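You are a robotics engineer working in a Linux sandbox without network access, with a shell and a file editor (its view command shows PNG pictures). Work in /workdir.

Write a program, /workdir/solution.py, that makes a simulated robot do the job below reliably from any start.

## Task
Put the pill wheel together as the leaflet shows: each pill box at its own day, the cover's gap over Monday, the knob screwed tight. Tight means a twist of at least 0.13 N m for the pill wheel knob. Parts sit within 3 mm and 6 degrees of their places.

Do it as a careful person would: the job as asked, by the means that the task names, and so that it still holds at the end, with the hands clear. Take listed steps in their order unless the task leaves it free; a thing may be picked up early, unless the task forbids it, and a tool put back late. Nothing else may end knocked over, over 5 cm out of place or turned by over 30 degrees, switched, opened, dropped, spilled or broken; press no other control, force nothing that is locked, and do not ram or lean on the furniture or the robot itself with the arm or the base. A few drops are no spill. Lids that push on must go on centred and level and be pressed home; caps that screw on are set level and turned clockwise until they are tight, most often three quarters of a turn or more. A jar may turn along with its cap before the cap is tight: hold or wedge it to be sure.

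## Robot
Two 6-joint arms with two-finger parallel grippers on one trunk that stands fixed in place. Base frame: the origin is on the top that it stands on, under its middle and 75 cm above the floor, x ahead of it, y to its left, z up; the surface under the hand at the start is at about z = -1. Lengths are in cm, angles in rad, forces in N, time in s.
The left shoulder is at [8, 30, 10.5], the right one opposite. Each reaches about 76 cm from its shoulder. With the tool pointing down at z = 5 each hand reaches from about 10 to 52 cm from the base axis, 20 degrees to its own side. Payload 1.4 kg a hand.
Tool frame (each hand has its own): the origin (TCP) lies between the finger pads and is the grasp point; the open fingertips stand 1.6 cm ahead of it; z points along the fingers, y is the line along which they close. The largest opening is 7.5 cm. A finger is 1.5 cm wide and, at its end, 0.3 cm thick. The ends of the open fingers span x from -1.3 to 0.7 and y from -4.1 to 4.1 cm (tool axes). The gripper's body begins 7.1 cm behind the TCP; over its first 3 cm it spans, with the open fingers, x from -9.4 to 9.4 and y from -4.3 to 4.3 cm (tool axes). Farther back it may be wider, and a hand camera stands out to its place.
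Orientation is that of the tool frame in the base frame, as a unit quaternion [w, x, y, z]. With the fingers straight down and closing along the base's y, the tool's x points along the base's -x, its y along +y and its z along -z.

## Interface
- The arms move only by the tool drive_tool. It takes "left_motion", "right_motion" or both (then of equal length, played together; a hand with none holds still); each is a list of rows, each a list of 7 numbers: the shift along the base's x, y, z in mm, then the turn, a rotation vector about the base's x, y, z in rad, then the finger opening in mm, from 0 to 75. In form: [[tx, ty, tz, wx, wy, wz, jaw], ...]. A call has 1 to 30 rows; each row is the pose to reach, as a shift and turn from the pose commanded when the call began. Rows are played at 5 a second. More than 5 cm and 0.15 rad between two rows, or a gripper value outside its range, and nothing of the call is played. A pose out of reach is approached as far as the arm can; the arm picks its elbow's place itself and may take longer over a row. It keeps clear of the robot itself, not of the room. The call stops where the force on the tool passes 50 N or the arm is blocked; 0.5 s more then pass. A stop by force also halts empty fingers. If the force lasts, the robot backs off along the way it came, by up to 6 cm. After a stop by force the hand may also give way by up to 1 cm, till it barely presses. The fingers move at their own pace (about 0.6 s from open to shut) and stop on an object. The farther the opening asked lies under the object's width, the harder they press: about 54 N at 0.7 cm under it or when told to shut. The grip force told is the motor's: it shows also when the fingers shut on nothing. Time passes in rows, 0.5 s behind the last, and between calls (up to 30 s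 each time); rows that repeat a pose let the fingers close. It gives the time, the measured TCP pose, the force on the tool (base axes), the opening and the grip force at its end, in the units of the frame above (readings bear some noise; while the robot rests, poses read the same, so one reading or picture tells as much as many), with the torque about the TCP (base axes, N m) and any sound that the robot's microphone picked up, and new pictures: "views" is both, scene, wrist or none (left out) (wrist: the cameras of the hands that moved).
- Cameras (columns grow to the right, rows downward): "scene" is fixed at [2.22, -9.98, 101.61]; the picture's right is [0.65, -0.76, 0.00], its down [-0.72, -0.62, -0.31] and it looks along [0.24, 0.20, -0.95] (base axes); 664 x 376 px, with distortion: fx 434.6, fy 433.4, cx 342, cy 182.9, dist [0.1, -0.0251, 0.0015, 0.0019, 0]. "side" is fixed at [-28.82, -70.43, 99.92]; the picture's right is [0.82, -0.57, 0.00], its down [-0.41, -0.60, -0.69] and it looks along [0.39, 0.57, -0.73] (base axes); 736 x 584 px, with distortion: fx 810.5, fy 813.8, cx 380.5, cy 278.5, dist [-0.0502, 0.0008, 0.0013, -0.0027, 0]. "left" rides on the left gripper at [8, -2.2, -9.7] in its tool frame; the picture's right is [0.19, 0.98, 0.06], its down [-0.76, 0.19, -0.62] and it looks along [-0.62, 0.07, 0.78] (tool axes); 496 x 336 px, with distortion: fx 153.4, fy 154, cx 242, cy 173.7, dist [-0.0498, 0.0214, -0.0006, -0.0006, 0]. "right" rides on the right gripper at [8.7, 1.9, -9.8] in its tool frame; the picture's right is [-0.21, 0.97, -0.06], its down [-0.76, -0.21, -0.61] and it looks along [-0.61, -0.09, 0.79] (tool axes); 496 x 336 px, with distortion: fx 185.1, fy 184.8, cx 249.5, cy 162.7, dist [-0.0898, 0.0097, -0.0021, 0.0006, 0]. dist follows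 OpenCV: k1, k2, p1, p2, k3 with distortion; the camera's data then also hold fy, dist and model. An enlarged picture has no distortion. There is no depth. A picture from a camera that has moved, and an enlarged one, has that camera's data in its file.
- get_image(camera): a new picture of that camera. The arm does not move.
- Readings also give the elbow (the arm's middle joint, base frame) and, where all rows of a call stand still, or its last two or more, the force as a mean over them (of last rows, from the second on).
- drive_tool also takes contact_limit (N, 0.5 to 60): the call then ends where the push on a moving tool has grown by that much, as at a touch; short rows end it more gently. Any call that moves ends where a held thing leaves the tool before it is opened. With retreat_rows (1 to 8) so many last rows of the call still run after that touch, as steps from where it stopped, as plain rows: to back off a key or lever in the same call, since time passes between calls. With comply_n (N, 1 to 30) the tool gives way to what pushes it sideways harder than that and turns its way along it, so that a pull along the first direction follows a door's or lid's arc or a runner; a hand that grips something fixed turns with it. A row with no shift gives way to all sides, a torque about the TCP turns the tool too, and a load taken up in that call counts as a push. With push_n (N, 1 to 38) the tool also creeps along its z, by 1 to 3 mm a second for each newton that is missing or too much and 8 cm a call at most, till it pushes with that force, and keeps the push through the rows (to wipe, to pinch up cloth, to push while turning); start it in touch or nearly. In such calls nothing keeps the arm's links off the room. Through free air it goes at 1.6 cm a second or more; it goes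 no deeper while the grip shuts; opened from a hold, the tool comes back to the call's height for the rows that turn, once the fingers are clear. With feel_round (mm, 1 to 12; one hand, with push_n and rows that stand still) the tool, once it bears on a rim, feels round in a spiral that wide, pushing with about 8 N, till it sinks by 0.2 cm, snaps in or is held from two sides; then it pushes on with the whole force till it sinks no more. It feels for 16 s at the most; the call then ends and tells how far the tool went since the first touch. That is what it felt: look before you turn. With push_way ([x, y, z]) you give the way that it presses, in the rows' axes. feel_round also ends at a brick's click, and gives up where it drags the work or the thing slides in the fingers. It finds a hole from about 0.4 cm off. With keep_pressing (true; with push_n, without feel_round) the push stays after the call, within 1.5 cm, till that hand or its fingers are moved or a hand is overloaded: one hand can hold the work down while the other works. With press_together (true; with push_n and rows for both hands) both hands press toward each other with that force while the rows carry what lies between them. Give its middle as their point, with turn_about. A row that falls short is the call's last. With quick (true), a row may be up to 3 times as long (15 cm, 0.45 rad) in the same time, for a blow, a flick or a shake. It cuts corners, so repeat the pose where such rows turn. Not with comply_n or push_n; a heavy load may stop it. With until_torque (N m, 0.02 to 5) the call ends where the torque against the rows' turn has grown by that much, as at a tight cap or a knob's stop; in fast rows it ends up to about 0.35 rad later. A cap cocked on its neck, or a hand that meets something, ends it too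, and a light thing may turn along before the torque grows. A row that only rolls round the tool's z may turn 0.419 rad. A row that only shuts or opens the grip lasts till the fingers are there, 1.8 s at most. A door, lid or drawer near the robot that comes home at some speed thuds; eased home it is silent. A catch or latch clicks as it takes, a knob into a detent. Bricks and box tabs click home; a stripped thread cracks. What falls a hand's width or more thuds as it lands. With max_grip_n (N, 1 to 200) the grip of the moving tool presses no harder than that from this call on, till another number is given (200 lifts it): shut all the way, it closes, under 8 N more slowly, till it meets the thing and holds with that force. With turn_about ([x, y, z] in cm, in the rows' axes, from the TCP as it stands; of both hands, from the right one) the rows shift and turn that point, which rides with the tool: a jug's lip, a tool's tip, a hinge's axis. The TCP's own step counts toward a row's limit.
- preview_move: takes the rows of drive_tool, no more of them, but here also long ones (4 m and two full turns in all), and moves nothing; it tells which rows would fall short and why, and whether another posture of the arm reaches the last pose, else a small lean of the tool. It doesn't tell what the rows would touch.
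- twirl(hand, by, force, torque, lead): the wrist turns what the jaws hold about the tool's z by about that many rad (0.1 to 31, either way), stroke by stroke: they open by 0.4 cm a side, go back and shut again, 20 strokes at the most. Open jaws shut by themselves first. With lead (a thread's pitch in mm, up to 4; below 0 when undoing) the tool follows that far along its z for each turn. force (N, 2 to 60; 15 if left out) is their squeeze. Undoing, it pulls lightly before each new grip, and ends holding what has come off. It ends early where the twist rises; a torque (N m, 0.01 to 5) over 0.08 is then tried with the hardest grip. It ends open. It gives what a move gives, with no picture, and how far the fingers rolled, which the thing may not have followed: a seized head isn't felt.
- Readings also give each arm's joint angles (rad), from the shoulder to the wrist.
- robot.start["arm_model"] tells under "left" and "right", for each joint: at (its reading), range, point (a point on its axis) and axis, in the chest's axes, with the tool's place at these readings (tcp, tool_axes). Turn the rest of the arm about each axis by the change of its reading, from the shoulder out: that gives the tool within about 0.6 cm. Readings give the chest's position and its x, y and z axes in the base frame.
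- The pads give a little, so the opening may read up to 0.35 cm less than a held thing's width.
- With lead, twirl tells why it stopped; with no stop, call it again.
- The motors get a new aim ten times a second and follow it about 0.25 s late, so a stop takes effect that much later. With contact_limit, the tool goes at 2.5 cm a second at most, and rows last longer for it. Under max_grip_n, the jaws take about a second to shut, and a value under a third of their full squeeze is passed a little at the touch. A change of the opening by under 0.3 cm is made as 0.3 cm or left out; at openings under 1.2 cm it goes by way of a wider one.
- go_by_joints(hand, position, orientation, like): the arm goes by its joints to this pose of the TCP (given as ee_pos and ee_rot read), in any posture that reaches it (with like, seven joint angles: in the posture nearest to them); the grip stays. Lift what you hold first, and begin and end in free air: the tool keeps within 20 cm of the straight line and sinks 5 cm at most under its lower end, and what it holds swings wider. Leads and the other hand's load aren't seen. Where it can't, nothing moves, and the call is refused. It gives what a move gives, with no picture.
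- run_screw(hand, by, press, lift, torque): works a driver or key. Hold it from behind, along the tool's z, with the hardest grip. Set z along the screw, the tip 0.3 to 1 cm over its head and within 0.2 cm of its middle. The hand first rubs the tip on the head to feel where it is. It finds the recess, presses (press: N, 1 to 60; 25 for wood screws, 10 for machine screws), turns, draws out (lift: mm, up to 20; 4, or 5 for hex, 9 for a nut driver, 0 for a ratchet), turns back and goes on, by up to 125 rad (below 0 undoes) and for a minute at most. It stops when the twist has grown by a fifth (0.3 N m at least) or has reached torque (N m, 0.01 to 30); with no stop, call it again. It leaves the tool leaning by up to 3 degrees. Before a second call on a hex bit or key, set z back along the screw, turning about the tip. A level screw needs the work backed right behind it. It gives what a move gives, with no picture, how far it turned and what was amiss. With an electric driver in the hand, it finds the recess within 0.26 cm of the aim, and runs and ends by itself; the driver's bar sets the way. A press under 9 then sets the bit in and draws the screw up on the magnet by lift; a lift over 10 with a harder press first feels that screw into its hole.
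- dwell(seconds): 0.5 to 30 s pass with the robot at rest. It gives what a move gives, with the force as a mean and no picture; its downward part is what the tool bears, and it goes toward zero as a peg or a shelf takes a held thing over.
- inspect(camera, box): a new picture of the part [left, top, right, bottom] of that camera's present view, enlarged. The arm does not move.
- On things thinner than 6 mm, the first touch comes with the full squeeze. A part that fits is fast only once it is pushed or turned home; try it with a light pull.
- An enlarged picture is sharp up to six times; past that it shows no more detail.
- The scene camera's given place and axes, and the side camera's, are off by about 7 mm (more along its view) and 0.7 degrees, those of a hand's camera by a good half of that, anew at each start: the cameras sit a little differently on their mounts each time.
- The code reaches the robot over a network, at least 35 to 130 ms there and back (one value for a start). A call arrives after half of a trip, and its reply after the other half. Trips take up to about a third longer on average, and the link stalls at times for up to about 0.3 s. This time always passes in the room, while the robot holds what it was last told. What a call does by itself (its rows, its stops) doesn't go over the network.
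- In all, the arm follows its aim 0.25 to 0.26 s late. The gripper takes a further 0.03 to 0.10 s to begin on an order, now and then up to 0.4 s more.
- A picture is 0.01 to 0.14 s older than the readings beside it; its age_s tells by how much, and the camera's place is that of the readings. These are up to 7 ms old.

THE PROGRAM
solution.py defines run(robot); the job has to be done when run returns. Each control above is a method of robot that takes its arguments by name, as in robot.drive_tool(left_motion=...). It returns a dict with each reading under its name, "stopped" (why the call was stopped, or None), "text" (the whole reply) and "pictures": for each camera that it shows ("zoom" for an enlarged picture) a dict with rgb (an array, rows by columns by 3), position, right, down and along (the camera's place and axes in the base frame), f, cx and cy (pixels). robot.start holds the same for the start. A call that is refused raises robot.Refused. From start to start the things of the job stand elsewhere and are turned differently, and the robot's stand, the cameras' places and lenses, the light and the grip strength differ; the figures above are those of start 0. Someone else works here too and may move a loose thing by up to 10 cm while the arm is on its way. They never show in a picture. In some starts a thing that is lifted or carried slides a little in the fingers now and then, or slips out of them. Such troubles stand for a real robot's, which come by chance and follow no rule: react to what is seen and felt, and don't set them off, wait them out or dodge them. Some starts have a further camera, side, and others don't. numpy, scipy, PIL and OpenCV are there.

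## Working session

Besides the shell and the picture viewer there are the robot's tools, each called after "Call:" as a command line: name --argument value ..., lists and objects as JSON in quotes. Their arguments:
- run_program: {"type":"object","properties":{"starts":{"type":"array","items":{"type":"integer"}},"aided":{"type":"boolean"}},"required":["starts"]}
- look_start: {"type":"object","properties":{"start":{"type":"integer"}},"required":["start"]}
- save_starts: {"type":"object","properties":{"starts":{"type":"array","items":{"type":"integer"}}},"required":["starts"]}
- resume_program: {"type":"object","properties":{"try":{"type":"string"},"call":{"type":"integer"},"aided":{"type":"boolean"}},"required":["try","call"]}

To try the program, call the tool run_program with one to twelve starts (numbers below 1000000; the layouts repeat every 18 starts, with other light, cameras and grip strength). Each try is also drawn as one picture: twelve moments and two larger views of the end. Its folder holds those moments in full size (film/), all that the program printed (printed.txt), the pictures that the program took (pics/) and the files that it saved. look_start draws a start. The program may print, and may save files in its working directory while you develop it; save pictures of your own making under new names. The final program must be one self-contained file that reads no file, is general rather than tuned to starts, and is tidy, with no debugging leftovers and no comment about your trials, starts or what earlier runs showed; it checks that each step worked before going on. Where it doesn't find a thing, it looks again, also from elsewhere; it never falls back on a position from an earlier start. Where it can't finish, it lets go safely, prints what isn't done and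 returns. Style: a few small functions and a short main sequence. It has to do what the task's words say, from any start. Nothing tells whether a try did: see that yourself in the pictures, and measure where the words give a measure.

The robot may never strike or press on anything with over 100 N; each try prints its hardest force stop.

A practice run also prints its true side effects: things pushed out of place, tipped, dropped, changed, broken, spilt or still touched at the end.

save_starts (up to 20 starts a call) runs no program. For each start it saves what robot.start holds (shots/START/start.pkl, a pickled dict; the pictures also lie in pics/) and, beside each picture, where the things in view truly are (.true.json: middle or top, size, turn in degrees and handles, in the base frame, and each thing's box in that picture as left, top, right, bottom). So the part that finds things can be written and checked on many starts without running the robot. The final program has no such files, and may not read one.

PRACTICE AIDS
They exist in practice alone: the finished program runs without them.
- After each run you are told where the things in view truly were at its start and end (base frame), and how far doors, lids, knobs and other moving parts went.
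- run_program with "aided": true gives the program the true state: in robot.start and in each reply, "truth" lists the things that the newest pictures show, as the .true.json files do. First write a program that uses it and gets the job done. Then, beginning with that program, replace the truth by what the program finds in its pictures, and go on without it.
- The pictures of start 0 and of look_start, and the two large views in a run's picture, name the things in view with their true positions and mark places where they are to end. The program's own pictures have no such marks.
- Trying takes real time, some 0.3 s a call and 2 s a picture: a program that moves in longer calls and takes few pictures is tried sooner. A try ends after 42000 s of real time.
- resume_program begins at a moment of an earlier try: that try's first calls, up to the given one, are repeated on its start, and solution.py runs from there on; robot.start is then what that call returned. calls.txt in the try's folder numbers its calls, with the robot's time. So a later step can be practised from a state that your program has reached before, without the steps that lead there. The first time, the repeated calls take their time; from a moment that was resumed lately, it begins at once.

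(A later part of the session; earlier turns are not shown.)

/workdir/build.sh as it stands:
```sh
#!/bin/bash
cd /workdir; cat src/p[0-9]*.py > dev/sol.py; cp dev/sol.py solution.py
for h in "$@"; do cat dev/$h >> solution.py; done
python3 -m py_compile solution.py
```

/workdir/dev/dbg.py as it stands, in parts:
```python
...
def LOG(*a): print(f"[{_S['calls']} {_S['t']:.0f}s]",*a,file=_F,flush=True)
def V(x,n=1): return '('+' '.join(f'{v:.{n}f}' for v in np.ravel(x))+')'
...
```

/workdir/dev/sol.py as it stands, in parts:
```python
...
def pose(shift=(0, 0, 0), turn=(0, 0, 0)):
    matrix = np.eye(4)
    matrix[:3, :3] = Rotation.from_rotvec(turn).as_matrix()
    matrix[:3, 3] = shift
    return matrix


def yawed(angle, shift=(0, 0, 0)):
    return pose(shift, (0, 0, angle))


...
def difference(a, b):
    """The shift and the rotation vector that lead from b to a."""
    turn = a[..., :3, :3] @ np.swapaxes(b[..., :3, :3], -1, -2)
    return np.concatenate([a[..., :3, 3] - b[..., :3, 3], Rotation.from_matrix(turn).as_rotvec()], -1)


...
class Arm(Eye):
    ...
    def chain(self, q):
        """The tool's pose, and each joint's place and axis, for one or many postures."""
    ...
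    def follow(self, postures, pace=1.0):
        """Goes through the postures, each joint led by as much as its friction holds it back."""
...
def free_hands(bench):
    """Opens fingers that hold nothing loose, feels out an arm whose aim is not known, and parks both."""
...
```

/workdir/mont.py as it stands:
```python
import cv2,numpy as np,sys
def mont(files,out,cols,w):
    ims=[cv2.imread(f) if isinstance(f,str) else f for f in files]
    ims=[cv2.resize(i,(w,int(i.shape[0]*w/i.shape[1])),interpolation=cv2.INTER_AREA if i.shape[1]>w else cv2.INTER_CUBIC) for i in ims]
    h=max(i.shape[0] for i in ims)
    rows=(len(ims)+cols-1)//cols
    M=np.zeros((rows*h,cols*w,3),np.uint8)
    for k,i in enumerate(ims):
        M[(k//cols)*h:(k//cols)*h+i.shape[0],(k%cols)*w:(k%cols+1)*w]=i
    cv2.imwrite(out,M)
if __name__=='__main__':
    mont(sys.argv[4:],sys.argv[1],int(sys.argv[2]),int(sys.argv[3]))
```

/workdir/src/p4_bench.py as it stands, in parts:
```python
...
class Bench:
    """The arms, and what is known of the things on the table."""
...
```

Call:
run_program --starts '[15,43,44,45,46,48,49,50,52,42]'

```text
start 15: the program ran to its end; ended at 450 s after 234 calls; force stops 0; side effects: none; picture: runs/027_start15/film.png
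truly, at the start (base frame, cm): pill wheel base middle [32.5, -19.7, 3.2], turned -140.0 degrees; monday pill box middle [10.0, -8.3, 0.8], turned -55.0 degrees; tuesday pill box middle [69.6, -32.0, 0.8], turned -40.0 degrees; wednesday pill box middle [16.4, 4.9, 0.8], turned -176.0 degrees; thursday pill box middle [26.3, 9.1, 0.8], turned -146.0 degrees; friday pill box middle [38.6, 3.2, 0.8], turned 5.0 degrees; saturday pill box middle [27.3, -0.8, 0.8], turned 40.0 degrees; sunday pill box middle [52.5, -18.4, 0.8], turned 66.0 degrees; pill wheel cover middle [52.7, -53.8, 0.0], turned 81.0 degrees; pill wheel knob middle [46.8, -34.0, 0.2], turned 119.0 degrees; coaster middle [25.4, 43.3, -0.6], turned 21.0 degrees; pill wheel leaflet middle [64.2, 2.5, 13.3], turned -46.0 degrees
truly, at the end (base frame, cm): pill wheel base middle [32.5, -19.7, 3.2], turned -140.0 degrees; monday pill box middle [29.3, -16.0, 2.6], turned 130.0 degrees; tuesday pill box middle [69.6, -32.0, 0.8], turned -40.0 degrees; wednesday pill box middle [16.4, 4.9, 0.8], turned -176.0 degrees; thursday pill box middle [26.3, 9.1, 0.8], turned -146.0 degrees; friday pill box middle [38.6, 3.2, 0.8], turned 5.0 degrees; saturday pill box middle [27.3, -0.8, 0.8], turned 40.0 degrees; sunday pill box middle [52.5, -18.4, 0.8], turned 66.0 degrees; pill wheel cover middle [52.7, -53.8, 0.0], turned 81.0 degrees; pill wheel knob middle [46.8, -34.0, 0.2], turned 119.0 degrees; coaster middle [25.4, 43.3, -0.6], turned 21.0 degrees
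Looking again: the Tuesday box is not where it should be.
Looking again: the Tuesday box is not where it should be.
Looking again: the Tuesday box is not where it should be.
Looking again: the Tuesday box is not where it should be.
Looking again: the Tuesday box is not where it should be.
Looking again: the Tuesday box is not where it should be.
Looking again: the Tuesday box is not where it should be.
Not done: seating the Tuesday box, seating the Wednesday box, seating the Thursday box, seating the Friday box, seating the Saturday box, seating the Sunday box, checking the boxes, putting the cover on, setting the knob on, tightening the knob, checking the cover, clearing the hands

start 43: the program ran to its end; ended at 1536 s after 1042 calls; force stops 0; side effects: none; picture: runs/027_start43/film.png
truly, at the start (base frame, cm): pill wheel base middle [30.3, -0.3, 3.1], turned 168.0 degrees; monday pill box middle [37.5, 18.7, 0.8], turned 149.0 degrees; tuesday pill box middle [37.4, 32.0, 0.8], turned -155.0 degrees; wednesday pill box middle [47.8, -25.0, 0.8], turned 96.0 degrees; thursday pill box middle [24.1, 24.8, 0.8], turned 180.0 degrees; friday pill box middle [44.7, -16.7, 0.8], turned 174.0 degrees; saturday pill box middle [27.1, 14.3, 0.8], turned -176.0 degrees; sunday pill box middle [14.5, -11.1, 0.8], turned -165.0 degrees; pill wheel cover middle [25.9, -33.7, 0.0], turned 20.0 degrees; pill wheel knob middle [16.2, 34.9, 0.2], turned -141.0 degrees; pill wheel leaflet middle [56.7, 14.3, 11.5], turned -73.0 degrees; medicine box middle [65.0, -37.9, 0.3], turned -50.0 degrees; medicine box middle [65.2, -51.3, 0.4], turned -150.0 degrees
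truly, at the end (base frame, cm): pill wheel base middle [30.6, -0.3, 3.1], turned 166.0 degrees; monday pill box middle [31.9, 4.4, 2.5], turned 76.0 degrees; tuesday pill box middle [35.0, 1.8, 2.5], turned 24.0 degrees; wednesday pill box middle [34.9, -2.4, 2.5], turned -27.0 degrees; thursday pill box middle [31.5, -4.9, 2.5], turned -78.0 degrees; friday pill box middle [27.5, -3.9, 2.5], turned -130.0 degrees; saturday pill box middle [25.7, -0.1, 2.5], turned 179.0 degrees; sunday pill box middle [27.8, 3.6, 2.5], turned 127.0 degrees; pill wheel cover middle [30.5, -0.6, 5.1], turned 76.0 degrees; pill wheel knob middle [30.6, -0.3, 7.0], turned -133.0 degrees
Looking again: the Tuesday box is not where it should be.
Looking again: the Tuesday box is not where it should be.
Looking again: the Friday box does not go into its seat.
Looking again: the Sunday box does not go into its seat.
The pill wheel is put together.

start 44: the program ran to its end; ended at 1279 s after 790 calls; force stops 0; side effects: none; picture: runs/027_start44/film.png
truly, at the start (base frame, cm): pill wheel base middle [30.9, -11.6, 3.6], turned -170.0 degrees; monday pill box middle [9.0, 9.9, 1.4], turned 9.0 degrees; tuesday pill box middle [38.8, 28.6, 1.4], turned -141.0 degrees; wednesday pill box middle [16.5, -26.2, 1.4], turned 166.0 degrees; thursday pill box middle [24.0, -28.5, 1.4], turned 138.0 degrees; friday pill box middle [41.1, -36.3, 1.4], turned 117.0 degrees; saturday pill box middle [29.1, 3.4, 1.4], turned -179.0 degrees; sunday pill box middle [25.2, 14.0, 1.4], turned -145.0 degrees; pill wheel cover middle [13.7, -46.8, 0.6], turned 43.0 degrees; pill wheel knob middle [17.6, 6.2, 0.8], turned 130.0 degrees; pill wheel leaflet middle [55.8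, -13.5, 12.7], turned -95.0 degrees; coaster middle [59.6, 41.3, 0.0], turned -35.0 degrees; medicine box middle [62.0, -51.3, 1.1], turned -55.0 degrees; medicine box middle [60.1, -67.5, 1.0], turned -62.0 degrees
truly, at the end (base frame, cm): pill wheel base middle [30.7, -11.3, 3.6], turned -173.0 degrees; monday pill box middle [30.1, -6.6, 3.1], turned 97.0 degrees; tuesday pill box middle [33.9, -8.0, 3.1], turned 46.0 degrees; wednesday pill box middle [35.3, -11.8, 3.1], turned -6.0 degrees; thursday pill box middle [33.3, -15.3, 3.1], turned -57.0 degrees; friday pill box middle [29.2, -15.8, 3.1], turned -109.0 degrees; saturday pill box middle [26.3, -12.9, 3.1], turned -160.0 degrees; sunday pill box middle [26.7, -8.9, 3.1], turned 149.0 degrees; pill wheel cover middle [30.8, -11.6, 5.6], turned 98.0 degrees; pill wheel knob middle [30.7, -11.3, 7.5], turned 12.0 degrees
Looking again: the Saturday box is not where it should be.
The pill wheel is put together.

start 45: the program ran to its end; ended at 1553 s after 992 calls; force stops 0; side effects: none; picture: runs/027_start45/film.png
truly, at the start (base frame, cm): pill wheel base middle [37.5, -11.9, 3.3], turned -83.0 degrees; monday pill box middle [34.3, 0.1, 1.1], turned 172.0 degrees; tuesday pill box middle [33.9, 15.5, 1.1], turned -74.0 degrees; wednesday pill box middle [38.0, -27.6, 1.1], turned 142.0 degrees; thursday pill box middle [26.4, -31.3, 1.1], turned 89.0 degrees; friday pill box middle [39.9, -44.6, 1.1], turned -75.0 degrees; saturday pill box middle [41.9, 5.4, 1.1], turned -10.0 degrees; sunday pill box middle [19.9, -1.7, 1.1], turned 88.0 degrees; pill wheel cover middle [21.4, -47.3, 0.3], turned 54.0 degrees; pill wheel knob middle [27.8, 15.1, 0.5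], turned 131.0 degrees; coaster middle [62.5, 27.3, -0.3], turned -71.0 degrees; pill wheel leaflet middle [60.3, -8.6, 12.7], turned -97.0 degrees; medicine box middle [61.7, -55.9, 0.7], turned -102.0 degrees
truly, at the end (base frame, cm): pill wheel base middle [35.1, -8.9, 3.3], turned -107.0 degrees; monday pill box middle [30.6, -7.6, 2.7], turned 164.0 degrees; tuesday pill box middle [33.4, -4.6, 2.7], turned 112.0 degrees; wednesday pill box middle [37.5, -4.9, 2.7], turned 60.0 degrees; thursday pill box middle [39.7, -8.2, 2.7], turned 9.0 degrees; friday pill box middle [38.5, -12.1, 2.7], turned -43.0 degrees; saturday pill box middle [34.7, -13.6, 2.7], turned -94.0 degrees; sunday pill box middle [31.2, -11.6, 2.7], turned -145.0 degrees; pill wheel cover middle [35.4, -9.0, 5.2], turned 163.0 degrees; pill wheel knob middle [35.1, -8.9, 7.1], turned -104.0 degrees
Looking again: the Saturday box is not where it should be.
Looking again: the Sunday box does not go into its seat.
The pill wheel is put together.

start 46: the program ran to its end; ended at 452 s after 280 calls; force stops 0; side effects: none; picture: runs/027_start46/film.png
truly, at the start (base frame, cm): pill wheel base middle [30.0, -3.8, 3.2], turned -104.0 degrees; monday pill box middle [11.8, 13.9, 0.9], turned 152.0 degrees; tuesday pill box middle [40.9, -33.6, 0.9], turned 85.0 degrees; wednesday pill box middle [36.3, 33.5, 0.9], turned -38.0 degrees; thursday pill box middle [15.2, -22.3, 0.9], turned 1.0 degrees; friday pill box middle [36.2, -19.7, 0.9], turned 55.0 degrees; saturday pill box middle [37.3, 12.3, 0.9], turned 141.0 degrees; sunday pill box middle [22.1, 15.6, 0.9], turned -175.0 degrees; pill wheel cover middle [21.7, -39.0, 0.1], turned 35.0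 degrees; pill wheel knob middle [37.7, 23.4, 0.4], turned 55.0 degrees; medicine box middle [58.2, -45.8, 0.5], turned -105.0 degrees; coaster middle [62.2, 42.3, -0.4], turned 54.0 degrees; pill wheel leaflet middle [59.8, -6.2, 12.7], turned -88.0 degrees; medicine box middle [63.2, -62.0, 0.6], turned -142.0 degrees
truly, at the end (base frame, cm): pill wheel base middle [30.0, -3.8, 3.2], turned -104.0 degrees; monday pill box middle [25.3, -2.7, 2.7], turned 166.0 degrees; tuesday pill box middle [28.0, 0.6, 2.7], turned 114.0 degrees; wednesday pill box middle [32.2, 0.4, 2.7], turned 62.0 degrees; thursday pill box middle [15.2, -22.3, 0.9], turned 1.0 degrees; friday pill box middle [36.2, -19.7, 0.9], turned 55.0 degrees; saturday pill box middle [37.3, 12.3, 0.9], turned 141.0 degrees; sunday pill box middle [22.1, 15.6, 0.9], turned -175.0 degrees; pill wheel cover middle [21.7, -39.0, 0.1], turned 35.0 degrees; pill wheel knob middle [37.7, 23.4, 0.4], turned 55.0 degrees
Looking again: the fingers missed the Thursday box.
Looking again: the Thursday box is not where it should be.
Looking again: the Thursday box is not where it should be.
Looking again: the Thursday box is not where it should be.
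Looking again: the Thursday box is not where it should be.
Looking again: the Thursday box is not where it should be.
Looking again: the Thursday box is not where it should be.
Not done: seating the Thursday box, seating the Friday box, seating the Saturday box, seating the Sunday box, checking the boxes, putting the cover on, setting the knob on, tightening the knob, checking the cover, clearing the hands

start 48: the program ran to its end; ended at 1430 s after 836 calls; force stops 0; side effects: none; picture: runs/027_start48/film.png
truly, at the start (base frame, cm): pill wheel base middle [34.5, -0.1, 3.0], turned -160.0 degrees; monday pill box middle [17.9, 16.8, 0.7], turned -169.0 degrees; tuesday pill box middle [37.8, 13.7, 0.7], turned 82.0 degrees; wednesday pill box middle [46.3, 23.1, 0.7], turned 81.0 degrees; thursday pill box middle [28.1, 16.5, 0.7], turned 148.0 degrees; friday pill box middle [45.0, -32.3, 0.7], turned 110.0 degrees; saturday pill box middle [21.5, 34.5, 0.7], turned 16.0 degrees; sunday pill box middle [17.4, -19.7, 0.7], turned 42.0 degrees; pill wheel cover middle [26.5, -36.5, -0.1], turned 61.0 degrees; pill wheel knob middle [25.4, -18.4, 0.2], turned 128.0 degrees; pill wheel leaflet middle [58.3, -5.4, 13.4], turned -83.0 degrees; medicine box middle [67.4, -37.1, 0.3], turned -135.0 degrees; coaster middle [61.1, 54.1, -0.6], turned -12.0 degrees; medicine box middle [72.1, -52.4, 0.4], turned -145.0 degrees
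truly, at the end (base frame, cm): pill wheel base middle [34.7, 0.1, 3.0], turned -163.0 degrees; monday pill box middle [33.2, 4.7, 2.4], turned 107.0 degrees; tuesday pill box middle [37.3, 4.0, 2.4], turned 56.0 degrees; wednesday pill box middle [39.4, 0.5, 2.4], turned 5.0 degrees; thursday pill box middle [37.9, -3.4, 2.4], turned -47.0 degrees; friday pill box middle [33.9, -4.6, 2.4], turned -99.0 degrees; saturday pill box middle [30.5, -2.3, 2.4], turned -150.0 degrees; sunday pill box middle [30.2, 1.8, 2.4], turned 159.0 degrees; pill wheel cover middle [34.8, -0.3, 5.0], turned 107.0 degrees; pill wheel knob middle [34.7, 0.1, 6.9], turned 50.0 degrees
Looking again: the Sunday box is not where it should be.
The pill wheel is put together.

start 49: the program ran to its end; ended at 927 s after 553 calls; force stops 0; side effects: none; picture: runs/027_start49/film.png
truly, at the start (base frame, cm): pill wheel base middle [31.0, -8.1, 3.3], turned -84.0 degrees; monday pill box middle [37.3, 23.6, 0.9], turned 141.0 degrees; tuesday pill box middle [46.7, -32.7, 0.9], turned -70.0 degrees; wednesday pill box middle [33.5, 13.6, 0.9], turned 144.0 degrees; thursday pill box middle [26.3, -28.4, 0.9], turned -15.0 degrees; friday pill box middle [28.9, 21.8, 0.9], turned -175.0 degrees; saturday pill box middle [31.6, 38.9, 0.9], turned 85.0 degrees; sunday pill box middle [15.5, -0.5, 0.9], turned -138.0 degrees; pill wheel cover middle [27.5, -43.3, 0.0], turned 56.0 degrees; pill wheel knob middle [35.0, -21.5, 0.3], turned 167.0 degrees; coaster middle [58.8, 36.3, -0.6], turned -119.0 degrees; medicine box middle [63.0, -45.2, 0.4], turned -100.0 degrees; pill wheel leaflet middle [55.7, 2.4, 13.2], turned -93.0 degrees; medicine box middle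 [64.3, -62.1, 0.4], turned -108.0 degrees
truly, at the end (base frame, cm): pill wheel base middle [31.0, -8.1, 3.3], turned -84.0 degrees; monday pill box middle [25.9, -8.8, 4.1], turned -156.0 degrees; tuesday pill box middle [27.3, -4.2, 3.0], turned 134.0 degrees; wednesday pill box middle [31.6, -3.0, 2.7], turned 83.0 degrees; thursday pill box middle [35.4, -5.3, 2.7], turned 32.0 degrees; friday pill box middle [35.8, -9.9, 2.7], turned -20.0 degrees; saturday pill box middle [32.6, -13.0, 2.7], turned -71.0 degrees; sunday pill box middle [28.2, -12.5, 2.7], turned -122.0 degrees; pill wheel cover middle [27.5, -43.3, 0.0], turned 56.0 degrees; pill wheel knob middle [35.0, -21.5, 0.3], turned 167.0 degrees; pill wheel leaflet middle [55.7, 2.4, 13.2], turned -93.0 degrees
Looking again: the Monday box is not where it should be.
Looking again: the Monday box is not where it should be.
ValueError: matmul: Input operand 1 does not have enough dimensions (has 0, gufunc core with signature (n?,k),(k,m?)->(n?,m?) requires 1)

start 50: the program ran to its end; ended at 1060 s after 706 calls; force stops 0; side effects: none; picture: runs/027_start50/film.png
truly, at the start (base frame, cm): pill wheel base middle [38.3, -10.5, 3.3], turned 4.0 degrees; monday pill box middle [44.1, -39.7, 0.8], turned -77.0 degrees; tuesday pill box middle [44.5, 19.3, 0.8], turned -78.0 degrees; wednesday pill box middle [24.2, -14.6, 0.8], turned -104.0 degrees; thursday pill box middle [19.7, -4.7, 0.8], turned -179.0 degrees; friday pill box middle [43.2, -26.9, 0.8], turned 129.0 degrees; saturday pill box middle [30.8, 18.6, 0.8], turned -166.0 degrees; sunday pill box middle [42.7, 6.0, 0.8], turned -26.0 degrees; pill wheel cover middle [28.0, -43.8, -0.1], turned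 41.0 degrees; pill wheel knob middle [23.2, 31.8, 0.2], turned 87.0 degrees; pill wheel leaflet middle [64.2, -8.6, 12.6], turned -93.0 degrees; coaster middle [70.0, 40.7, -0.7], turned -43.0 degrees; medicine box middle [62.2, -52.8, 0.2], turned -129.0 degrees
truly, at the end (base frame, cm): pill wheel base middle [38.3, -10.5, 3.3], turned 4.0 degrees; monday pill box middle [38.6, -15.6, 2.7], turned -86.0 degrees; tuesday pill box middle [34.5, -14.0, 2.7], turned -137.0 degrees; wednesday pill box middle [33.1, -9.8, 2.8], turned 171.0 degrees; thursday pill box middle [36.0, -6.1, 3.8], turned 91.0 degrees; friday pill box middle [40.2, -5.7, 2.7], turned 68.0 degrees; saturday pill box middle [27.7, 8.1, 0.8], turned -127.0 degrees; sunday pill box middle [42.7, 6.0, 0.8], turned -26.0 degrees; pill wheel cover middle [28.0, -43.8, -0.1], turned 41.0 degrees; pill wheel knob middle [23.2, 31.8, 0.2], turned 87.0 degrees
Looking again: the Thursday box is not where it should be.
Looking again: the Thursday box does not go into its seat.
Looking again: the Thursday box is not where it should be.
Looking again: the left arm was stopped: stopped in row 9 (left hand): the held thing left the tool; the commanded pose is now the measured one.
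Looking again: the Saturday box is not where it should be.
Looking again: the Saturday box is not where it should be.
Looking again: the Saturday box is not where it should be.
Looking again: the Saturday box is not where it should be.
Looking again: the Saturday box is not where it should be.
Looking again: the Saturday box is not where it should be.
Not done: seating the Saturday box, seating the Sunday box, checking the boxes, putting the cover on, setting the knob on, tightening the knob, checking the cover, clearing the hands

start 52: the program ran to its end; ended at 1455 s after 863 calls; force stops 0; side effects: none; picture: runs/027_start52/film.png
truly, at the start (base frame, cm): pill wheel base middle [37.9, -10.8, 3.3], turned -17.0 degrees; monday pill box middle [43.7, 10.0, 0.8], turned 175.0 degrees; tuesday pill box middle [24.1, 13.8, 0.8], turned -170.0 degrees; wednesday pill box middle [32.8, 17.2, 0.8], turned 69.0 degrees; thursday pill box middle [22.5, -18.7, 0.8], turned -148.0 degrees; friday pill box middle [22.4, 32.0, 0.8], turned 17.0 degrees; saturday pill box middle [17.8, 13.7, 0.8], turned 17.0 degrees; sunday pill box middle [42.8, -35.1, 0.8], turned -88.0 degrees; pill wheel cover middle [22.0, -42.8, -0.1], turned 14.0 degrees; pill wheel knob middle [34.4, -23.9, 0.2], turned -35.0 degrees; medicine box middle [60.9, -44.3, 0.2], turned -35.0 degrees; pill wheel leaflet middle [63.1, -9.6, 12.3], turned -92.0 degrees; coaster middle [65.0, 42.1, -0.7], turned -35.0 degrees; medicine box middle [62.4, -62.3, 0.2], turned -110.0 degrees
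truly, at the end (base frame, cm): pill wheel base middle [37.9, -10.7, 3.3], turned -17.0 degrees; monday pill box middle [36.3, -15.7, 2.7], turned -107.0 degrees; tuesday pill box middle [33.1, -12.6, 2.7], turned -159.0 degrees; wednesday pill box middle [33.5, -8.1, 2.7], turned 150.0 degrees; thursday pill box middle [37.2, -5.6, 2.7], turned 99.0 degrees; friday pill box middle [41.4, -7.0, 2.7], turned 47.0 degrees; saturday pill box middle [43.1, -11.1, 2.7], turned -5.0 degrees; sunday pill box middle [40.9, -15.0, 2.7], turned -56.0 degrees; pill wheel cover middle [38.0, -10.4, 5.4], turned -107.0 degrees; pill wheel knob middle [37.9, -10.7, 7.5], turned 135.0 degrees
Looking again: the Monday box is not where it should be.
Looking again: the Monday box is not where it should be.
The pill wheel is put together.

start 42: the program ran to its end; ended at 1518 s after 1021 calls; force stops 0; side effects: none; picture: runs/027_start42/film.png
truly, at the start (base frame, cm): pill wheel base middle [34.4, 25.5, 3.8], turned 9.0 degrees; monday pill box middle [44.8, 42.8, 1.5], turned 32.0 degrees; tuesday pill box middle [25.8, 52.0, 1.5], turned -171.0 degrees; wednesday pill box middle [34.6, -8.7, 1.5], turned 91.0 degrees; thursday pill box middle [36.0, 68.7, 1.5], turned -69.0 degrees; friday pill box middle [48.0, 16.1, 1.5], turned 130.0 degrees; saturday pill box middle [34.5, 2.1, 1.5], turned -20.0 degrees; sunday pill box middle [25.8, 41.4, 1.5], turned -154.0 degrees; pill wheel cover middle [16.0, 0.4, 0.7], turned -2.0 degrees; pill wheel knob middle [52.6, 54.1, 0.9], turned -94.0 degrees; medicine box middle [67.6, -24.1, 1.1], turned -127.0 degrees; pill wheel leaflet middle [66.7, 13.3, 13.5], turned -91.0 degrees; medicine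 box middle [67.2, -37.7, 1.2], turned -109.0 degrees
truly, at the end (base frame, cm): pill wheel base middle [34.5, 26.0, 3.8], turned 6.0 degrees; monday pill box middle [35.1, 21.3, 3.2], turned -83.0 degrees; tuesday pill box middle [31.2, 22.6, 3.2], turned -135.0 degrees; wednesday pill box middle [29.8, 26.6, 3.2], turned 174.0 degrees; thursday pill box middle [32.0, 30.0, 3.2], turned 122.0 degrees; friday pill box middle [36.1, 30.4, 3.2], turned 71.0 degrees; saturday pill box middle [39.0, 27.5, 3.2], turned 19.0 degrees; sunday pill box middle [38.5, 23.5, 3.2], turned -33.0 degrees; pill wheel cover middle [34.5, 26.4, 5.7], turned -83.0 degrees; pill wheel knob middle [34.5, 26.0, 7.6], turned 12.0 degrees
Looking again: the Tuesday box does not go into its seat.
Looking again: the Wednesday box does not go into its seat.
Looking again: the knob is not where it should be.
The pill wheel is put together.
```

```bash
cd /workdir; f(){ grep -m1 -B$3 -A$4 "$2" runs/027_start$1/log.txt | grep -v "see s" | cut -c1-150; echo; }; f 15 "SETBACK.*Tuesday" 2 0; grep "PLAN Tue\|SETBACK.*Tue" runs/027_start15/log.txt | cut -c1-130 | tail -6; echo; f 46 "SETBACK.*Thursday" 5 0;  grep "PLAN Thu\|SETBACK.*Thu" runs/027_start46/log.txt | cut -c1-130 | tail -8; echo; f 50 "held thing left" 8 1; grep "PLAN Sat\|SETBACK.*Sat\|see . Sat" runs/027_start50/log.txt | cut -c1-130 | tail -8; tail -12 runs/027_start49/log.txt | cut -c1-150
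```

```text
[36 77s] calib ['(24 3 2 -61 31 22)', '(-17 -4 5 -28 -3 7)'] table (-0.49) dia (18.68) wheel (33.3 -20.1) (-140.6)
[39 77s] SETBACK see_part the Tuesday box is not where it should be share 0.10

[177 328s] PLAN Tuesday box right from (70.0 -32.8 -0.5) lean (50) w (5.1) to (40.0 -42.0 -0.5) False
[182 354s] SETBACK see_part the Tuesday box is not where it should be share 0.35
[196 363s] PLAN Tuesday box right from (70.0 -32.8 -0.5) lean (50) w (5.1) to (40.0 -42.0 -0.5) False
[201 390s] SETBACK see_part the Tuesday box is not where it should be share 0.47
[215 398s] PLAN Tuesday box right from (70.0 -32.8 -0.5) lean (50) w (5.1) to (40.0 -42.0 -0.5) False
[220 425s] SETBACK see_part the Tuesday box is not where it should be share 0.40

[151 269s]   see r Wed 0.63 d (-5.4 7.4 -7.7 2.6 5.2 -1.5) seat (0.7 3.4 -0.7 4.3 1.7 0.8)
[151 269s] SEATED Wednesday box (0.7 3.4 -0.7 4.3 1.7 0.8)
[151 269s] PLAN Thursday box right from (15.8 -22.2 -0.2) lean (10) w (4.0) to (35.1 -3.0 1.5) True
[153 274s]   see r Thu 0.96 d (-5.3 0.0 -4.9 0.5 0.2 -0.3) z (-0.49)
[155 276s]   see r Thu 0.97 d (-0.5 0.8 0.0 -0.1 0.0 0.6) z (-0.49)
[160 287s] SETBACK pick the fingers missed the Thursday box share 0.97

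[201 334s] PLAN Thursday box right from (15.8 -22.2 -0.2) lean (10) w (4.9) to (20.0 -22.0 -0.2) False
[204 351s] SETBACK see_part the Thursday box is not where it should be share 0.00
[220 362s] PLAN Thursday box right from (15.8 -22.2 -0.2) lean (20) w (4.9) to (20.0 -22.0 -0.2) False
[223 378s] SETBACK see_part the Thursday box is not where it should be share 0.00
[238 385s] PLAN Thursday box right from (15.8 -22.2 -0.2) lean (10) w (4.0) to (35.0 -3.0 1.5) True
[242 402s] SETBACK see_part the Thursday box is not where it should be share 0.00
[261 415s] PLAN Thursday box right from (15.8 -22.2 -0.2) lean (0) w (4.0) to (35.0 -3.0 1.5) True
[265 431s] SETBACK see_part the Thursday box is not where it should be share 0.00

[577 851s]   wheel 0.75 d (0.3 -0.6 1.0 -0.0 -0.3 -0.1)
[578 851s]   see r Fri 0.82 d (-1.1 -0.0 -3.3 1.6 -0.0 -0.4) seat (0.0 -0.9 -1.6 1.3 -0.5 -0.5)
[578 851s] SEATED Friday box (0.0 -0.9 -1.6 1.3 -0.5 -0.5)
[578 851s] PLAN Saturday box left from (31.1 18.5 -0.4) lean (0) w (4.3) to (24.0 0.0 -0.4) False
[583 867s]   see l Sat 0.90 d (-3.2 6.1 -6.6 -0.1 -0.2 0.4) z (-0.66)
[585 870s]   see l Sat 0.95 d (-1.0 0.2 0.5 0.6 1.3 -0.0) z (-0.61)
[592 880s]   see l Sat 0.95 d (1.2 0.5 0.2 0.4 1.0 -0.4) z (0.92)
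[592 880s]   picked gap 4.24 grip 19.7 hold (1.8 -1.0 2.2 1.6 1.2 0.4)
[593 884s] !! drive_tool stopped in row 9 (left hand): the held thing left the tool; the commanded pose is now the measured one ['stopped in row 9 (le
[593 884s] SETBACK install the left arm was stopped: stopped in row 9 (left hand): the held thing left the tool; the commanded pose is now the measure

[657 993s] SETBACK see_part the Saturday box is not where it should be share 0.00
[669 1004s]   see s Sat 0.81 d (2.4 3.2 -7.6 1.1 -0.7 -126.9) z (-0.76)
[672 1004s] PLAN Saturday box right from (28.1 8.1 -0.4) lean (20) w (4.3) to (43.7 -8.5 1.5) True
[676 1018s] SETBACK see_part the Saturday box is not where it should be share 0.00
[687 1029s]   see s Sat 0.81 d (2.5 3.2 -7.7 1.2 -0.8 -126.9) z (-0.77)
[690 1029s] PLAN Saturday box right from (28.1 8.1 -0.4) lean (10) w (4.3) to (43.7 -8.5 1.5) True
[693 1042s] SETBACK see_part the Saturday box is not where it should be share 0.00
[703 1050s]   see s Sat 0.80 d (2.4 3.2 -7.7 1.1 -0.8 -126.8) z (-0.77)
  File "solution.py", line 1332, in f
    if after: after(o,b,*a,**k)
              ~~~~~^^^^^^^^^^^^
  File "solution.py", line 1377, in <lambda>
    _wrap('misplaced',lambda o,b,bench,parts:LOG('MISPLACED',[p.name for p in o],*[D6(bench.offset(p),np.eye(4)) for p in parts]))
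                                                                                      ~~~~~~~~~~~~^^^
  File "solution.py", line 574, in offset
    return inv(self.wheel @ self.seat(part)) @ part.pose
           ~~~~~~~~~~~~~~~~~~~~~~~~~~~~~~~~~~^~~~~~~~~~~
ValueError: matmul: Input operand 1 does not have enough dimensions (has 0, gufunc core with signature (n?,k),(k,m?)->(n?,m?) requires 1)

[553 926s] END real 1147
```

```bash
cd /workdir/runs; python3 ../mont.py ../v/a.jpg 3 540 027_start46/fit/{155,204,265}.jpg 027_start50/fit/{657,676}.jpg 027_start15/fit/{182,201,220}.jpg;  awk '$1>=152 && $1<=166' 027_start46/joints.txt | cut -c1-150; grep -A12 "fingers missed" 027_start46/log.txt | grep -v "see s" | cut -c1-200
```

```text
152 r 14 moved (-287.2 -1075.4 1014.1 -71.7 -312.6 839.9) lead (-4.6 -8.2 9.3 0.7 -6.5 11.2) F (1.2 2.0 3.0) (-0.11 -0.03 0.07)
154 r 7 moved (11.5 -24.9 90.4 -80.5 -13.8 31.1) lead (3.8 -10.8 16.1 -6.1 -9.7 11.6) F (3.9 -0.1 1.8) (-0.08 0.00 0.07)
156 r 7 moved (0.5 0.0 3.9 -2.1 -0.6 0.2) lead (11.1 34.1 92.8 -102.6 1.5 -13.0) F (3.2 0.1 2.5) (-0.09 0.00 0.02)
157 r 7 moved (-1.6 -5.2 -24.7 29.5 -1.1 -0.6) lead (14.4 41.1 119.3 -133.9 2.6 -12.8) F (2.1 0.9 2.5) (-0.06 -0.02 0.01)
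158 r 8 moved (1.6 -9.0 -1.3 2.3 1.6 16.2) lead (14.6 51.8 122.3 -137.9 11.1 -17.2) F (1.0 0.2 2.7) (-0.06 -0.01 -0.02)
159 r 9 moved (1.7 0.2 1.0 0.1 -3.0 0.1) lead (14.6 53.4 123.1 -139.7 4.0 -29.3) F (-0.5 -0.2 3.5) (-0.04 0.00 -0.03)
160 r 4 moved (8.9 -0.5 -0.1 -0.4 0.8 0.1) lead (5.7 53.9 123.1 -139.3 3.2 -29.5) F (0.4 0.0 2.6) (-0.06 0.02 -0.04)
161 r 4 moved (2.2 0.2 0.3 -1.3 -0.0 -0.1) lead (3.5 53.7 122.8 -138.0 3.3 -29.4) F (2.0 -1.8 3.1) (-0.06 0.02 0.08)
162 r 10 moved (-6.9 -13.9 -241.6 212.4 -1.0 13.8) lead (9.2 2.3 106.5 -84.1 1.9 -15.1) F (-0.9 -2.2 -3.6) (0.02 -0.11 0.05)
164 r 29 moved (-2638.9 350.3 -496.5 161.2 157.1 825.4) lead (-10.6 11.9 106.3 -111.3 -14.6 -25.3) F (1.2 2.9 -2.2) (0.11 -0.01 0.06)
[160 287s] SETBACK pick the fingers missed the Thursday box share 0.97
[167 299s]   wheel 0.96 d (0.2 0.1 -0.8 -0.3 -0.2 -0.3)
[174 299s] SURVEY wheel (30.4 -4.0) (-104.1) dia (17.95) Th(15.8 -22.2 1.0) Fr(36.6 -19.6 55.8) Sa(37.4 12.0 141.2) Su(22.4 15.2 -174.9) co(22.6 -38.4 35.6) kn(37.8 23.0 -12.1)
[174 299s] PLAN Thursday box right from (15.8 -22.2 -0.2) lean (0) w (4.0) to (35.0 -3.0 1.5) True
[177 316s] SETBACK see_part the Thursday box is not where it should be share 0.00
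[182 318s]   wheel 0.96 d (0.2 0.1 -0.8 -0.4 -0.2 -0.3)
```

View /workdir/v/a.jpg

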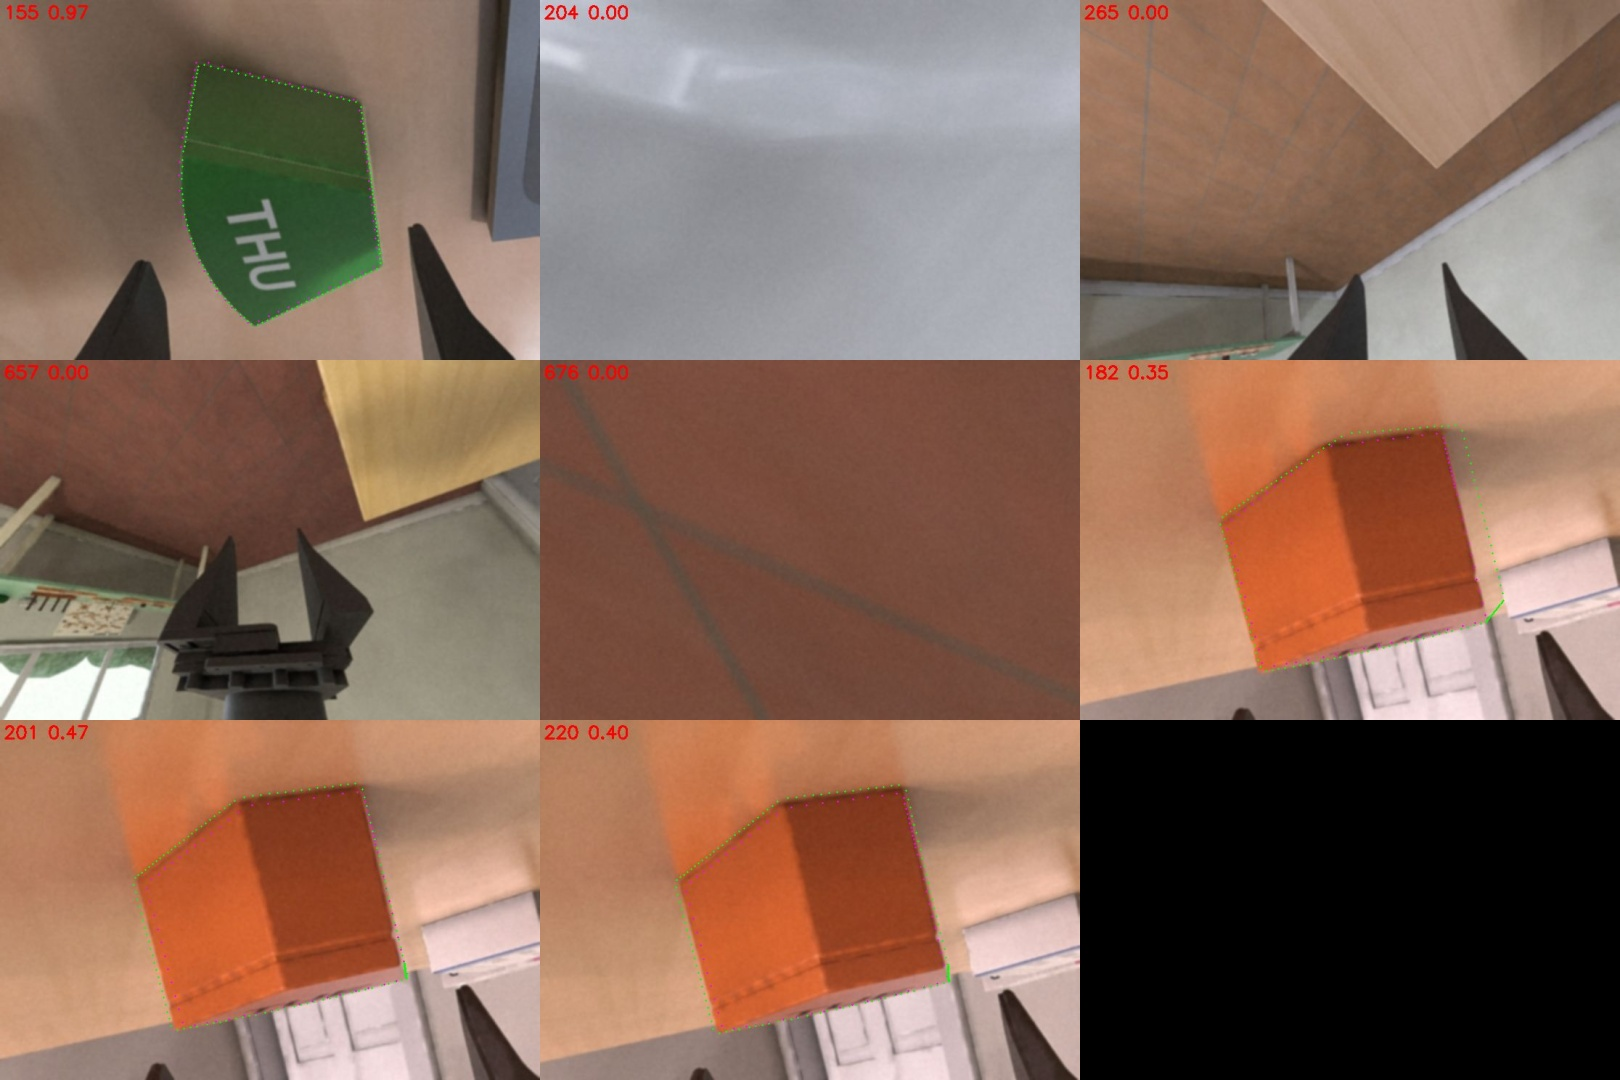

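```bash
cd /workdir/runs; awk '$1>=175 && $1<=206' 027_start46/joints.txt | cut -c1-120; echo; awk '$1>=590 && $1<=680' 027_start50/joints.txt | cut -c1-120;  grep -A40 "held thing left" 027_start50/log.txt | grep -v "see s\|wheel" | cut -c1-200 | head -14
```

```text
176 r 31 moved (-93.1 -140.4 88.5 26.5 -61.3 -452.0) lead (2864.9 -4.0 551.6 -334.7 46.6 -279.2) F (0.4 -2.9 2.8) (0.00 
179 r 28 moved (-19.2 42.5 -48.3 3.0 32.9 279.2) lead (111.6 109.8 104.9 -140.7 24.0 160.3) F (2.3 1.2 -4.2) (-0.07 -0.0
190 r 15 moved (-15.5 1.4 -0.1 -1.3 -2.1 -0.2) lead (2460.1 -75.1 597.6 -338.5 26.0 1023.6) F (2.5 0.3 -4.0) (0.00 0.02 
203 r 26 moved (-415.1 -230.8 185.1 -3.5 -63.7 -715.3) lead (2746.4 328.5 367.9 -301.4 -47.3 1603.0) F (0.3 -3.9 3.5) (0
205 r 17 moved (-159.1 888.4 -1084.1 -98.0 -78.8 1001.8) lead (701.3 -549.2 965.3 -37.9 168.6 -126.0) F (-0.8 -1.8 -0.3)

590 l 4 moved (-0.0 -6.4 0.2 -0.2 1.2 -0.0) lead (-1.4 -18.7 4.6 2.7 15.9 -1.2) F (1.6 -2.5 0.2) (-0.05 0.01 0.08)
591 l 6 moved (1.7 -26.2 -35.2 46.5 -1.5 0.1) lead (2.7 -22.4 -15.5 10.9 8.2 -0.8) F (0.0 -0.1 -3.8) (-0.02 -0.05 0.00)
593 l 12 moved (350.7 216.7 -301.9 87.8 34.9 1413.5) lead (0.0 0.0 0.0 0.0 0.0 0.0) F (0.2 0.3 -0.9) (-0.01 -0.02 -0.03)
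594 l 13 moved (-867.8 -699.8 221.9 320.8 -28.2 -623.0) lead (-6.7 0.1 9.3 7.1 -9.9 -10.5) F (3.4 -2.4 2.4) (0.05 -0.13 
595 l 6 moved (-42.9 -69.7 -42.0 -51.9 -40.2 -49.1) lead (-8.5 -8.0 -19.7 -13.2 -13.9 -9.6) F (0.7 -1.4 -2.0) (0.05 0.05
596 l 6 moved (49.5 77.7 52.1 38.0 49.4 49.0) lead (3.7 8.9 12.2 11.6 8.4 7.5) F (0.2 1.1 2.1) (-0.05 -0.05 -0.08)
597 l 16 moved (-1913.5 26.5 -28.1 21.0 -18.3 -24.2) lead (-0.1 -3.7 -5.6 6.1 -1.2 13.3) F (1.3 -1.9 -1.8) (0.01 0.07 -0
606 l 32 moved (2941.2 744.0 -336.1 -297.4 31.8 25.8) lead (8.0 21.0 11.9 -19.6 5.8 -1.5) F (0.2 0.9 1.6) (0.02 0.01 0.0
607 l 7 moved (2.1 22.4 35.9 -59.8 -3.6 2.0) lead (11.9 13.3 19.5 -17.9 -1.8 -3.5) F (-1.5 2.7 1.5) (0.06 -0.01 0.02)
608 l 4 moved (0.4 2.9 0.1 0.3 0.5 0.1) lead (11.5 10.4 19.4 -18.2 -2.3 -3.6) F (0.5 1.5 2.0) (-0.01 0.01 -0.02)
609 l 9 moved (-1.4 -15.1 -82.2 110.5 1.3 0.0) lead (5.8 -22.6 -14.7 3.3 5.5 -0.7) F (0.0 0.7 -2.8) (-0.03 -0.04 0.01)
612 l 30 moved (-2932.1 -762.8 383.6 250.3 -26.4 -13.9) lead (-4.3 5.0 -6.9 -22.6 6.4 7.7) F (0.8 -2.3 -3.3) (0.01 0.01 
622 r 40 moved (1.7 -153.6 -151.9 79.9 5.9 0.7) lead (2921.2 1159.3 -643.1 -115.0 167.4 1663.9) F (1.4 -1.2 0.3) (-0.01 
625 r 34 moved (-675.7 342.7 -290.1 -66.0 -123.1 -273.4) lead (661.9 -175.8 461.9 -29.7 91.1 250.6) F (4.5 -0.6 -3.9) (0
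626 r 17 moved (-0.1 6.4 -15.5 -2.9 -1.4 1.9) lead (667.8 -182.2 447.6 -26.8 105.3 258.2) F (4.1 1.8 -4.7) (0.04 -0.02 0
628 r 17 moved (-1.6 12.1 -15.4 -2.1 -0.4 2.9) lead (669.4 -194.3 463.0 -24.7 105.8 255.3) F (4.1 1.4 -4.8) (0.12 0.01 0
631 r 18 moved (-0.3 19.0 -26.3 -0.1 0.3 8.8) lead (669.6 -213.3 489.2 -24.6 105.5 246.5) F (2.5 1.1 -4.2) (0.08 -0.01 -
639 r 44 moved (2.4 -409.9 394.7 68.2 -12.2 -338.0) lead (3526.2 1173.2 -670.7 -136.5 117.8 2189.8) F (-0.1 -3.2 3.5) (0
643 r 43 moved (0.1 148.8 -98.5 -43.8 11.9 90.0) lead (673.0 47.7 222.9 -49.0 118.6 504.0) F (3.1 0.7 -3.9) (0.08 0.02 -
644 r 10 moved (-0.0 1.6 -2.7 0.1 0.0 -0.0) lead (673.0 46.1 225.6 -49.1 118.6 504.0) F (3.9 0.0 -4.9) (0.07 0.00 -0.05)
646 r 10 moved (-3.8 -0.2 -0.1 -0.3 -2.5 0.2) lead (676.8 46.4 225.7 -48.8 121.2 503.8) F (3.5 0.4 -4.6) (0.07 -0.05 -0.
649 r 10 moved (0.5 4.6 -7.8 0.3 -0.3 0.3) lead (676.4 41.7 233.5 -49.0 121.5 503.5) F (3.0 -0.1 -4.6) (0.08 0.00 -0.03)
656 r 34 moved (-2.0 6.2 -5.8 0.3 0.1 -0.6) lead (3463.7 1016.8 -525.9 -120.0 -78.7 2031.7) F (2.7 -1.0 -3.8) (0.09 -0.0
660 r 44 moved (2.7 457.1 -548.4 -14.7 60.5 319.9) lead (675.7 -421.6 787.7 -34.7 60.8 184.2) F (5.5 2.5 -5.1) (0.05 0.0
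661 r 20 moved (-0.5 133.0 -230.7 28.6 2.2 61.4) lead (670.4 -554.6 1018.4 -63.3 45.8 113.3) F (5.3 2.4 -7.9) (-0.03 0.1
664 r 22 moved (-0.1 58.4 -111.5 29.6 0.4 34.5) lead (670.4 -612.9 1129.8 -92.9 45.4 78.8) F (4.4 2.3 -3.9) (-0.01 0.06 
667 r 21 moved (1.0 25.1 -46.2 4.7 0.6 15.5) lead (669.4 -683.8 1176.0 -97.6 44.7 63.3) F (3.4 2.8 -5.3) (-0.02 0.10 0.0
675 r 49 moved (0.4 -169.8 306.1 -57.2 -69.0 -111.1) lead (3668.4 562.2 -9.2 9.8 470.7 1931.0) F (-4.0 -3.0 5.4) (0.10 -
679 r 52 moved (792.7 -7.3 311.2 -11.2 236.9 490.1) lead (-123.7 -460.9 558.7 -29.2 -123.1 -315.7) F (-0.5 -0.3 3.2) (0.
680 r 12 moved (22.2 123.8 -201.0 61.9 27.8 67.8) lead (-145.9 -584.7 729.9 -91.0 -151.0 -383.5) F (0.2 6.9 -5.3) (-0.04
[593 884s] !! drive_tool stopped in row 9 (left hand): the held thing left the tool; the commanded pose is now the measured one ['stopped in row 9 (left hand): the held thing left the tool; the comman
[593 884s] SETBACK install the left arm was stopped: stopped in row 9 (left hand): the held thing left the tool; the commanded pose is now the measured one share 0.95
[596 892s] friction left (-2 -14 -11 -21 -4 -9 11 3 21 4 18 8)
[610 922s] SETBACK see_part the Saturday box is not where it should be share 0.00
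[620 930s] PLAN Saturday box right from (28.1 8.1 -0.4) lean (10) w (4.3) to (43.7 -8.5 1.5) True
[623 945s] SETBACK see_part the Saturday box is not where it should be share 0.00
[636 954s] PLAN Saturday box right from (28.1 8.1 -0.4) lean (0) w (4.3) to (43.7 -8.5 1.5) True
[640 970s] SETBACK see_part the Saturday box is not where it should be share 0.00
[654 979s] PLAN Saturday box right from (28.1 8.1 -0.4) lean (10) w (4.3) to (43.7 -8.5 1.5) True
[657 993s] SETBACK see_part the Saturday box is not where it should be share 0.00
[672 1004s] PLAN Saturday box right from (28.1 8.1 -0.4) lean (20) w (4.3) to (43.7 -8.5 1.5) True
[676 1018s] SETBACK see_part the Saturday box is not where it should be share 0.00
```

```bash
cd /workdir; cat > dev/e2.py <<'E'
def _run(robot):
    b=Bench(robot); a=b.arms[1]; free_hands(b)
    def txt(o): return [l for l in o['text'].split('\n') if not l.startswith(('t:','left_','right_','chest')) and l.strip()]
    for q in ([1.9,-0.45,1.75,1.48,1.57,0],[1.0,-0.45,1.75,1.48,1.57,0],[1.0,-0.45,1.7,1.56,1.57,0],[0,-0.45,1.7,1.58,1.57,0],[0,0,1.8,1.3,1.57,0]):
        a.follow([np.array(q)]); LOG(q,V(a.q,2),txt(a.reply),[k for k in a.reply if not k.startswith(('left_','right_'))])
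    for r,z,roll in ((12.5,2,0),(12.5,2,-.8),(14,2,0),(14,24,0),(10,15,0)):
        g=yawed(roll,(a.foot[0]+r,a.foot[1],z))@pose(turn=(0,np.pi,0))
        row=np.r_[difference(g,a.chain(a.aim)[0])*(10,10,10,1,1,1),50].tolist()
        o=robot._r.preview_move(right_motion=[row]); LOG(r,z,roll,{k:v for k,v in o.items() if k!='pictures'})
E
./build.sh dbg.py e2.py
```

```text
(no output)
```

Call:
run_program --starts '[3]' --aided true

```text
start 3: the program ran to its end; ended at 39 s after 19 calls; force stops 0; side effects: none; picture: runs/028_start3/film.png
truly, at the start (base frame, cm): 
truly, at the end (base frame, cm): pill wheel base middle [30.9, -8.8, 3.7], turned -93.0 degrees; monday pill box middle [46.3, 13.4, 1.5], turned 53.0 degrees; tuesday pill box middle [29.6, -41.9, 1.5], turned -68.0 degrees; wednesday pill box middle [7.1, -15.1, 1.5], turned -161.0 degrees; thursday pill box middle [27.7, 18.6, 1.5], turned -88.0 degrees; friday pill box middle [17.9, -26.7, 1.5], turned 145.0 degrees; saturday pill box middle [35.9, 9.7, 1.5], turned -114.0 degrees; sunday pill box middle [13.6, -1.6, 1.5], turned 93.0 degrees; pill wheel cover middle [16.1, -45.7, 0.7], turned 23.0 degrees; pill wheel knob middle [9.1, 10.8, 0.9], turned -167.0 degrees; pill wheel leaflet middle [51.8, -23.3, 13.6], turned -97.0 degrees; medicine box middle [51.1, -58.5, 1.1], turned -101.0 degrees
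```

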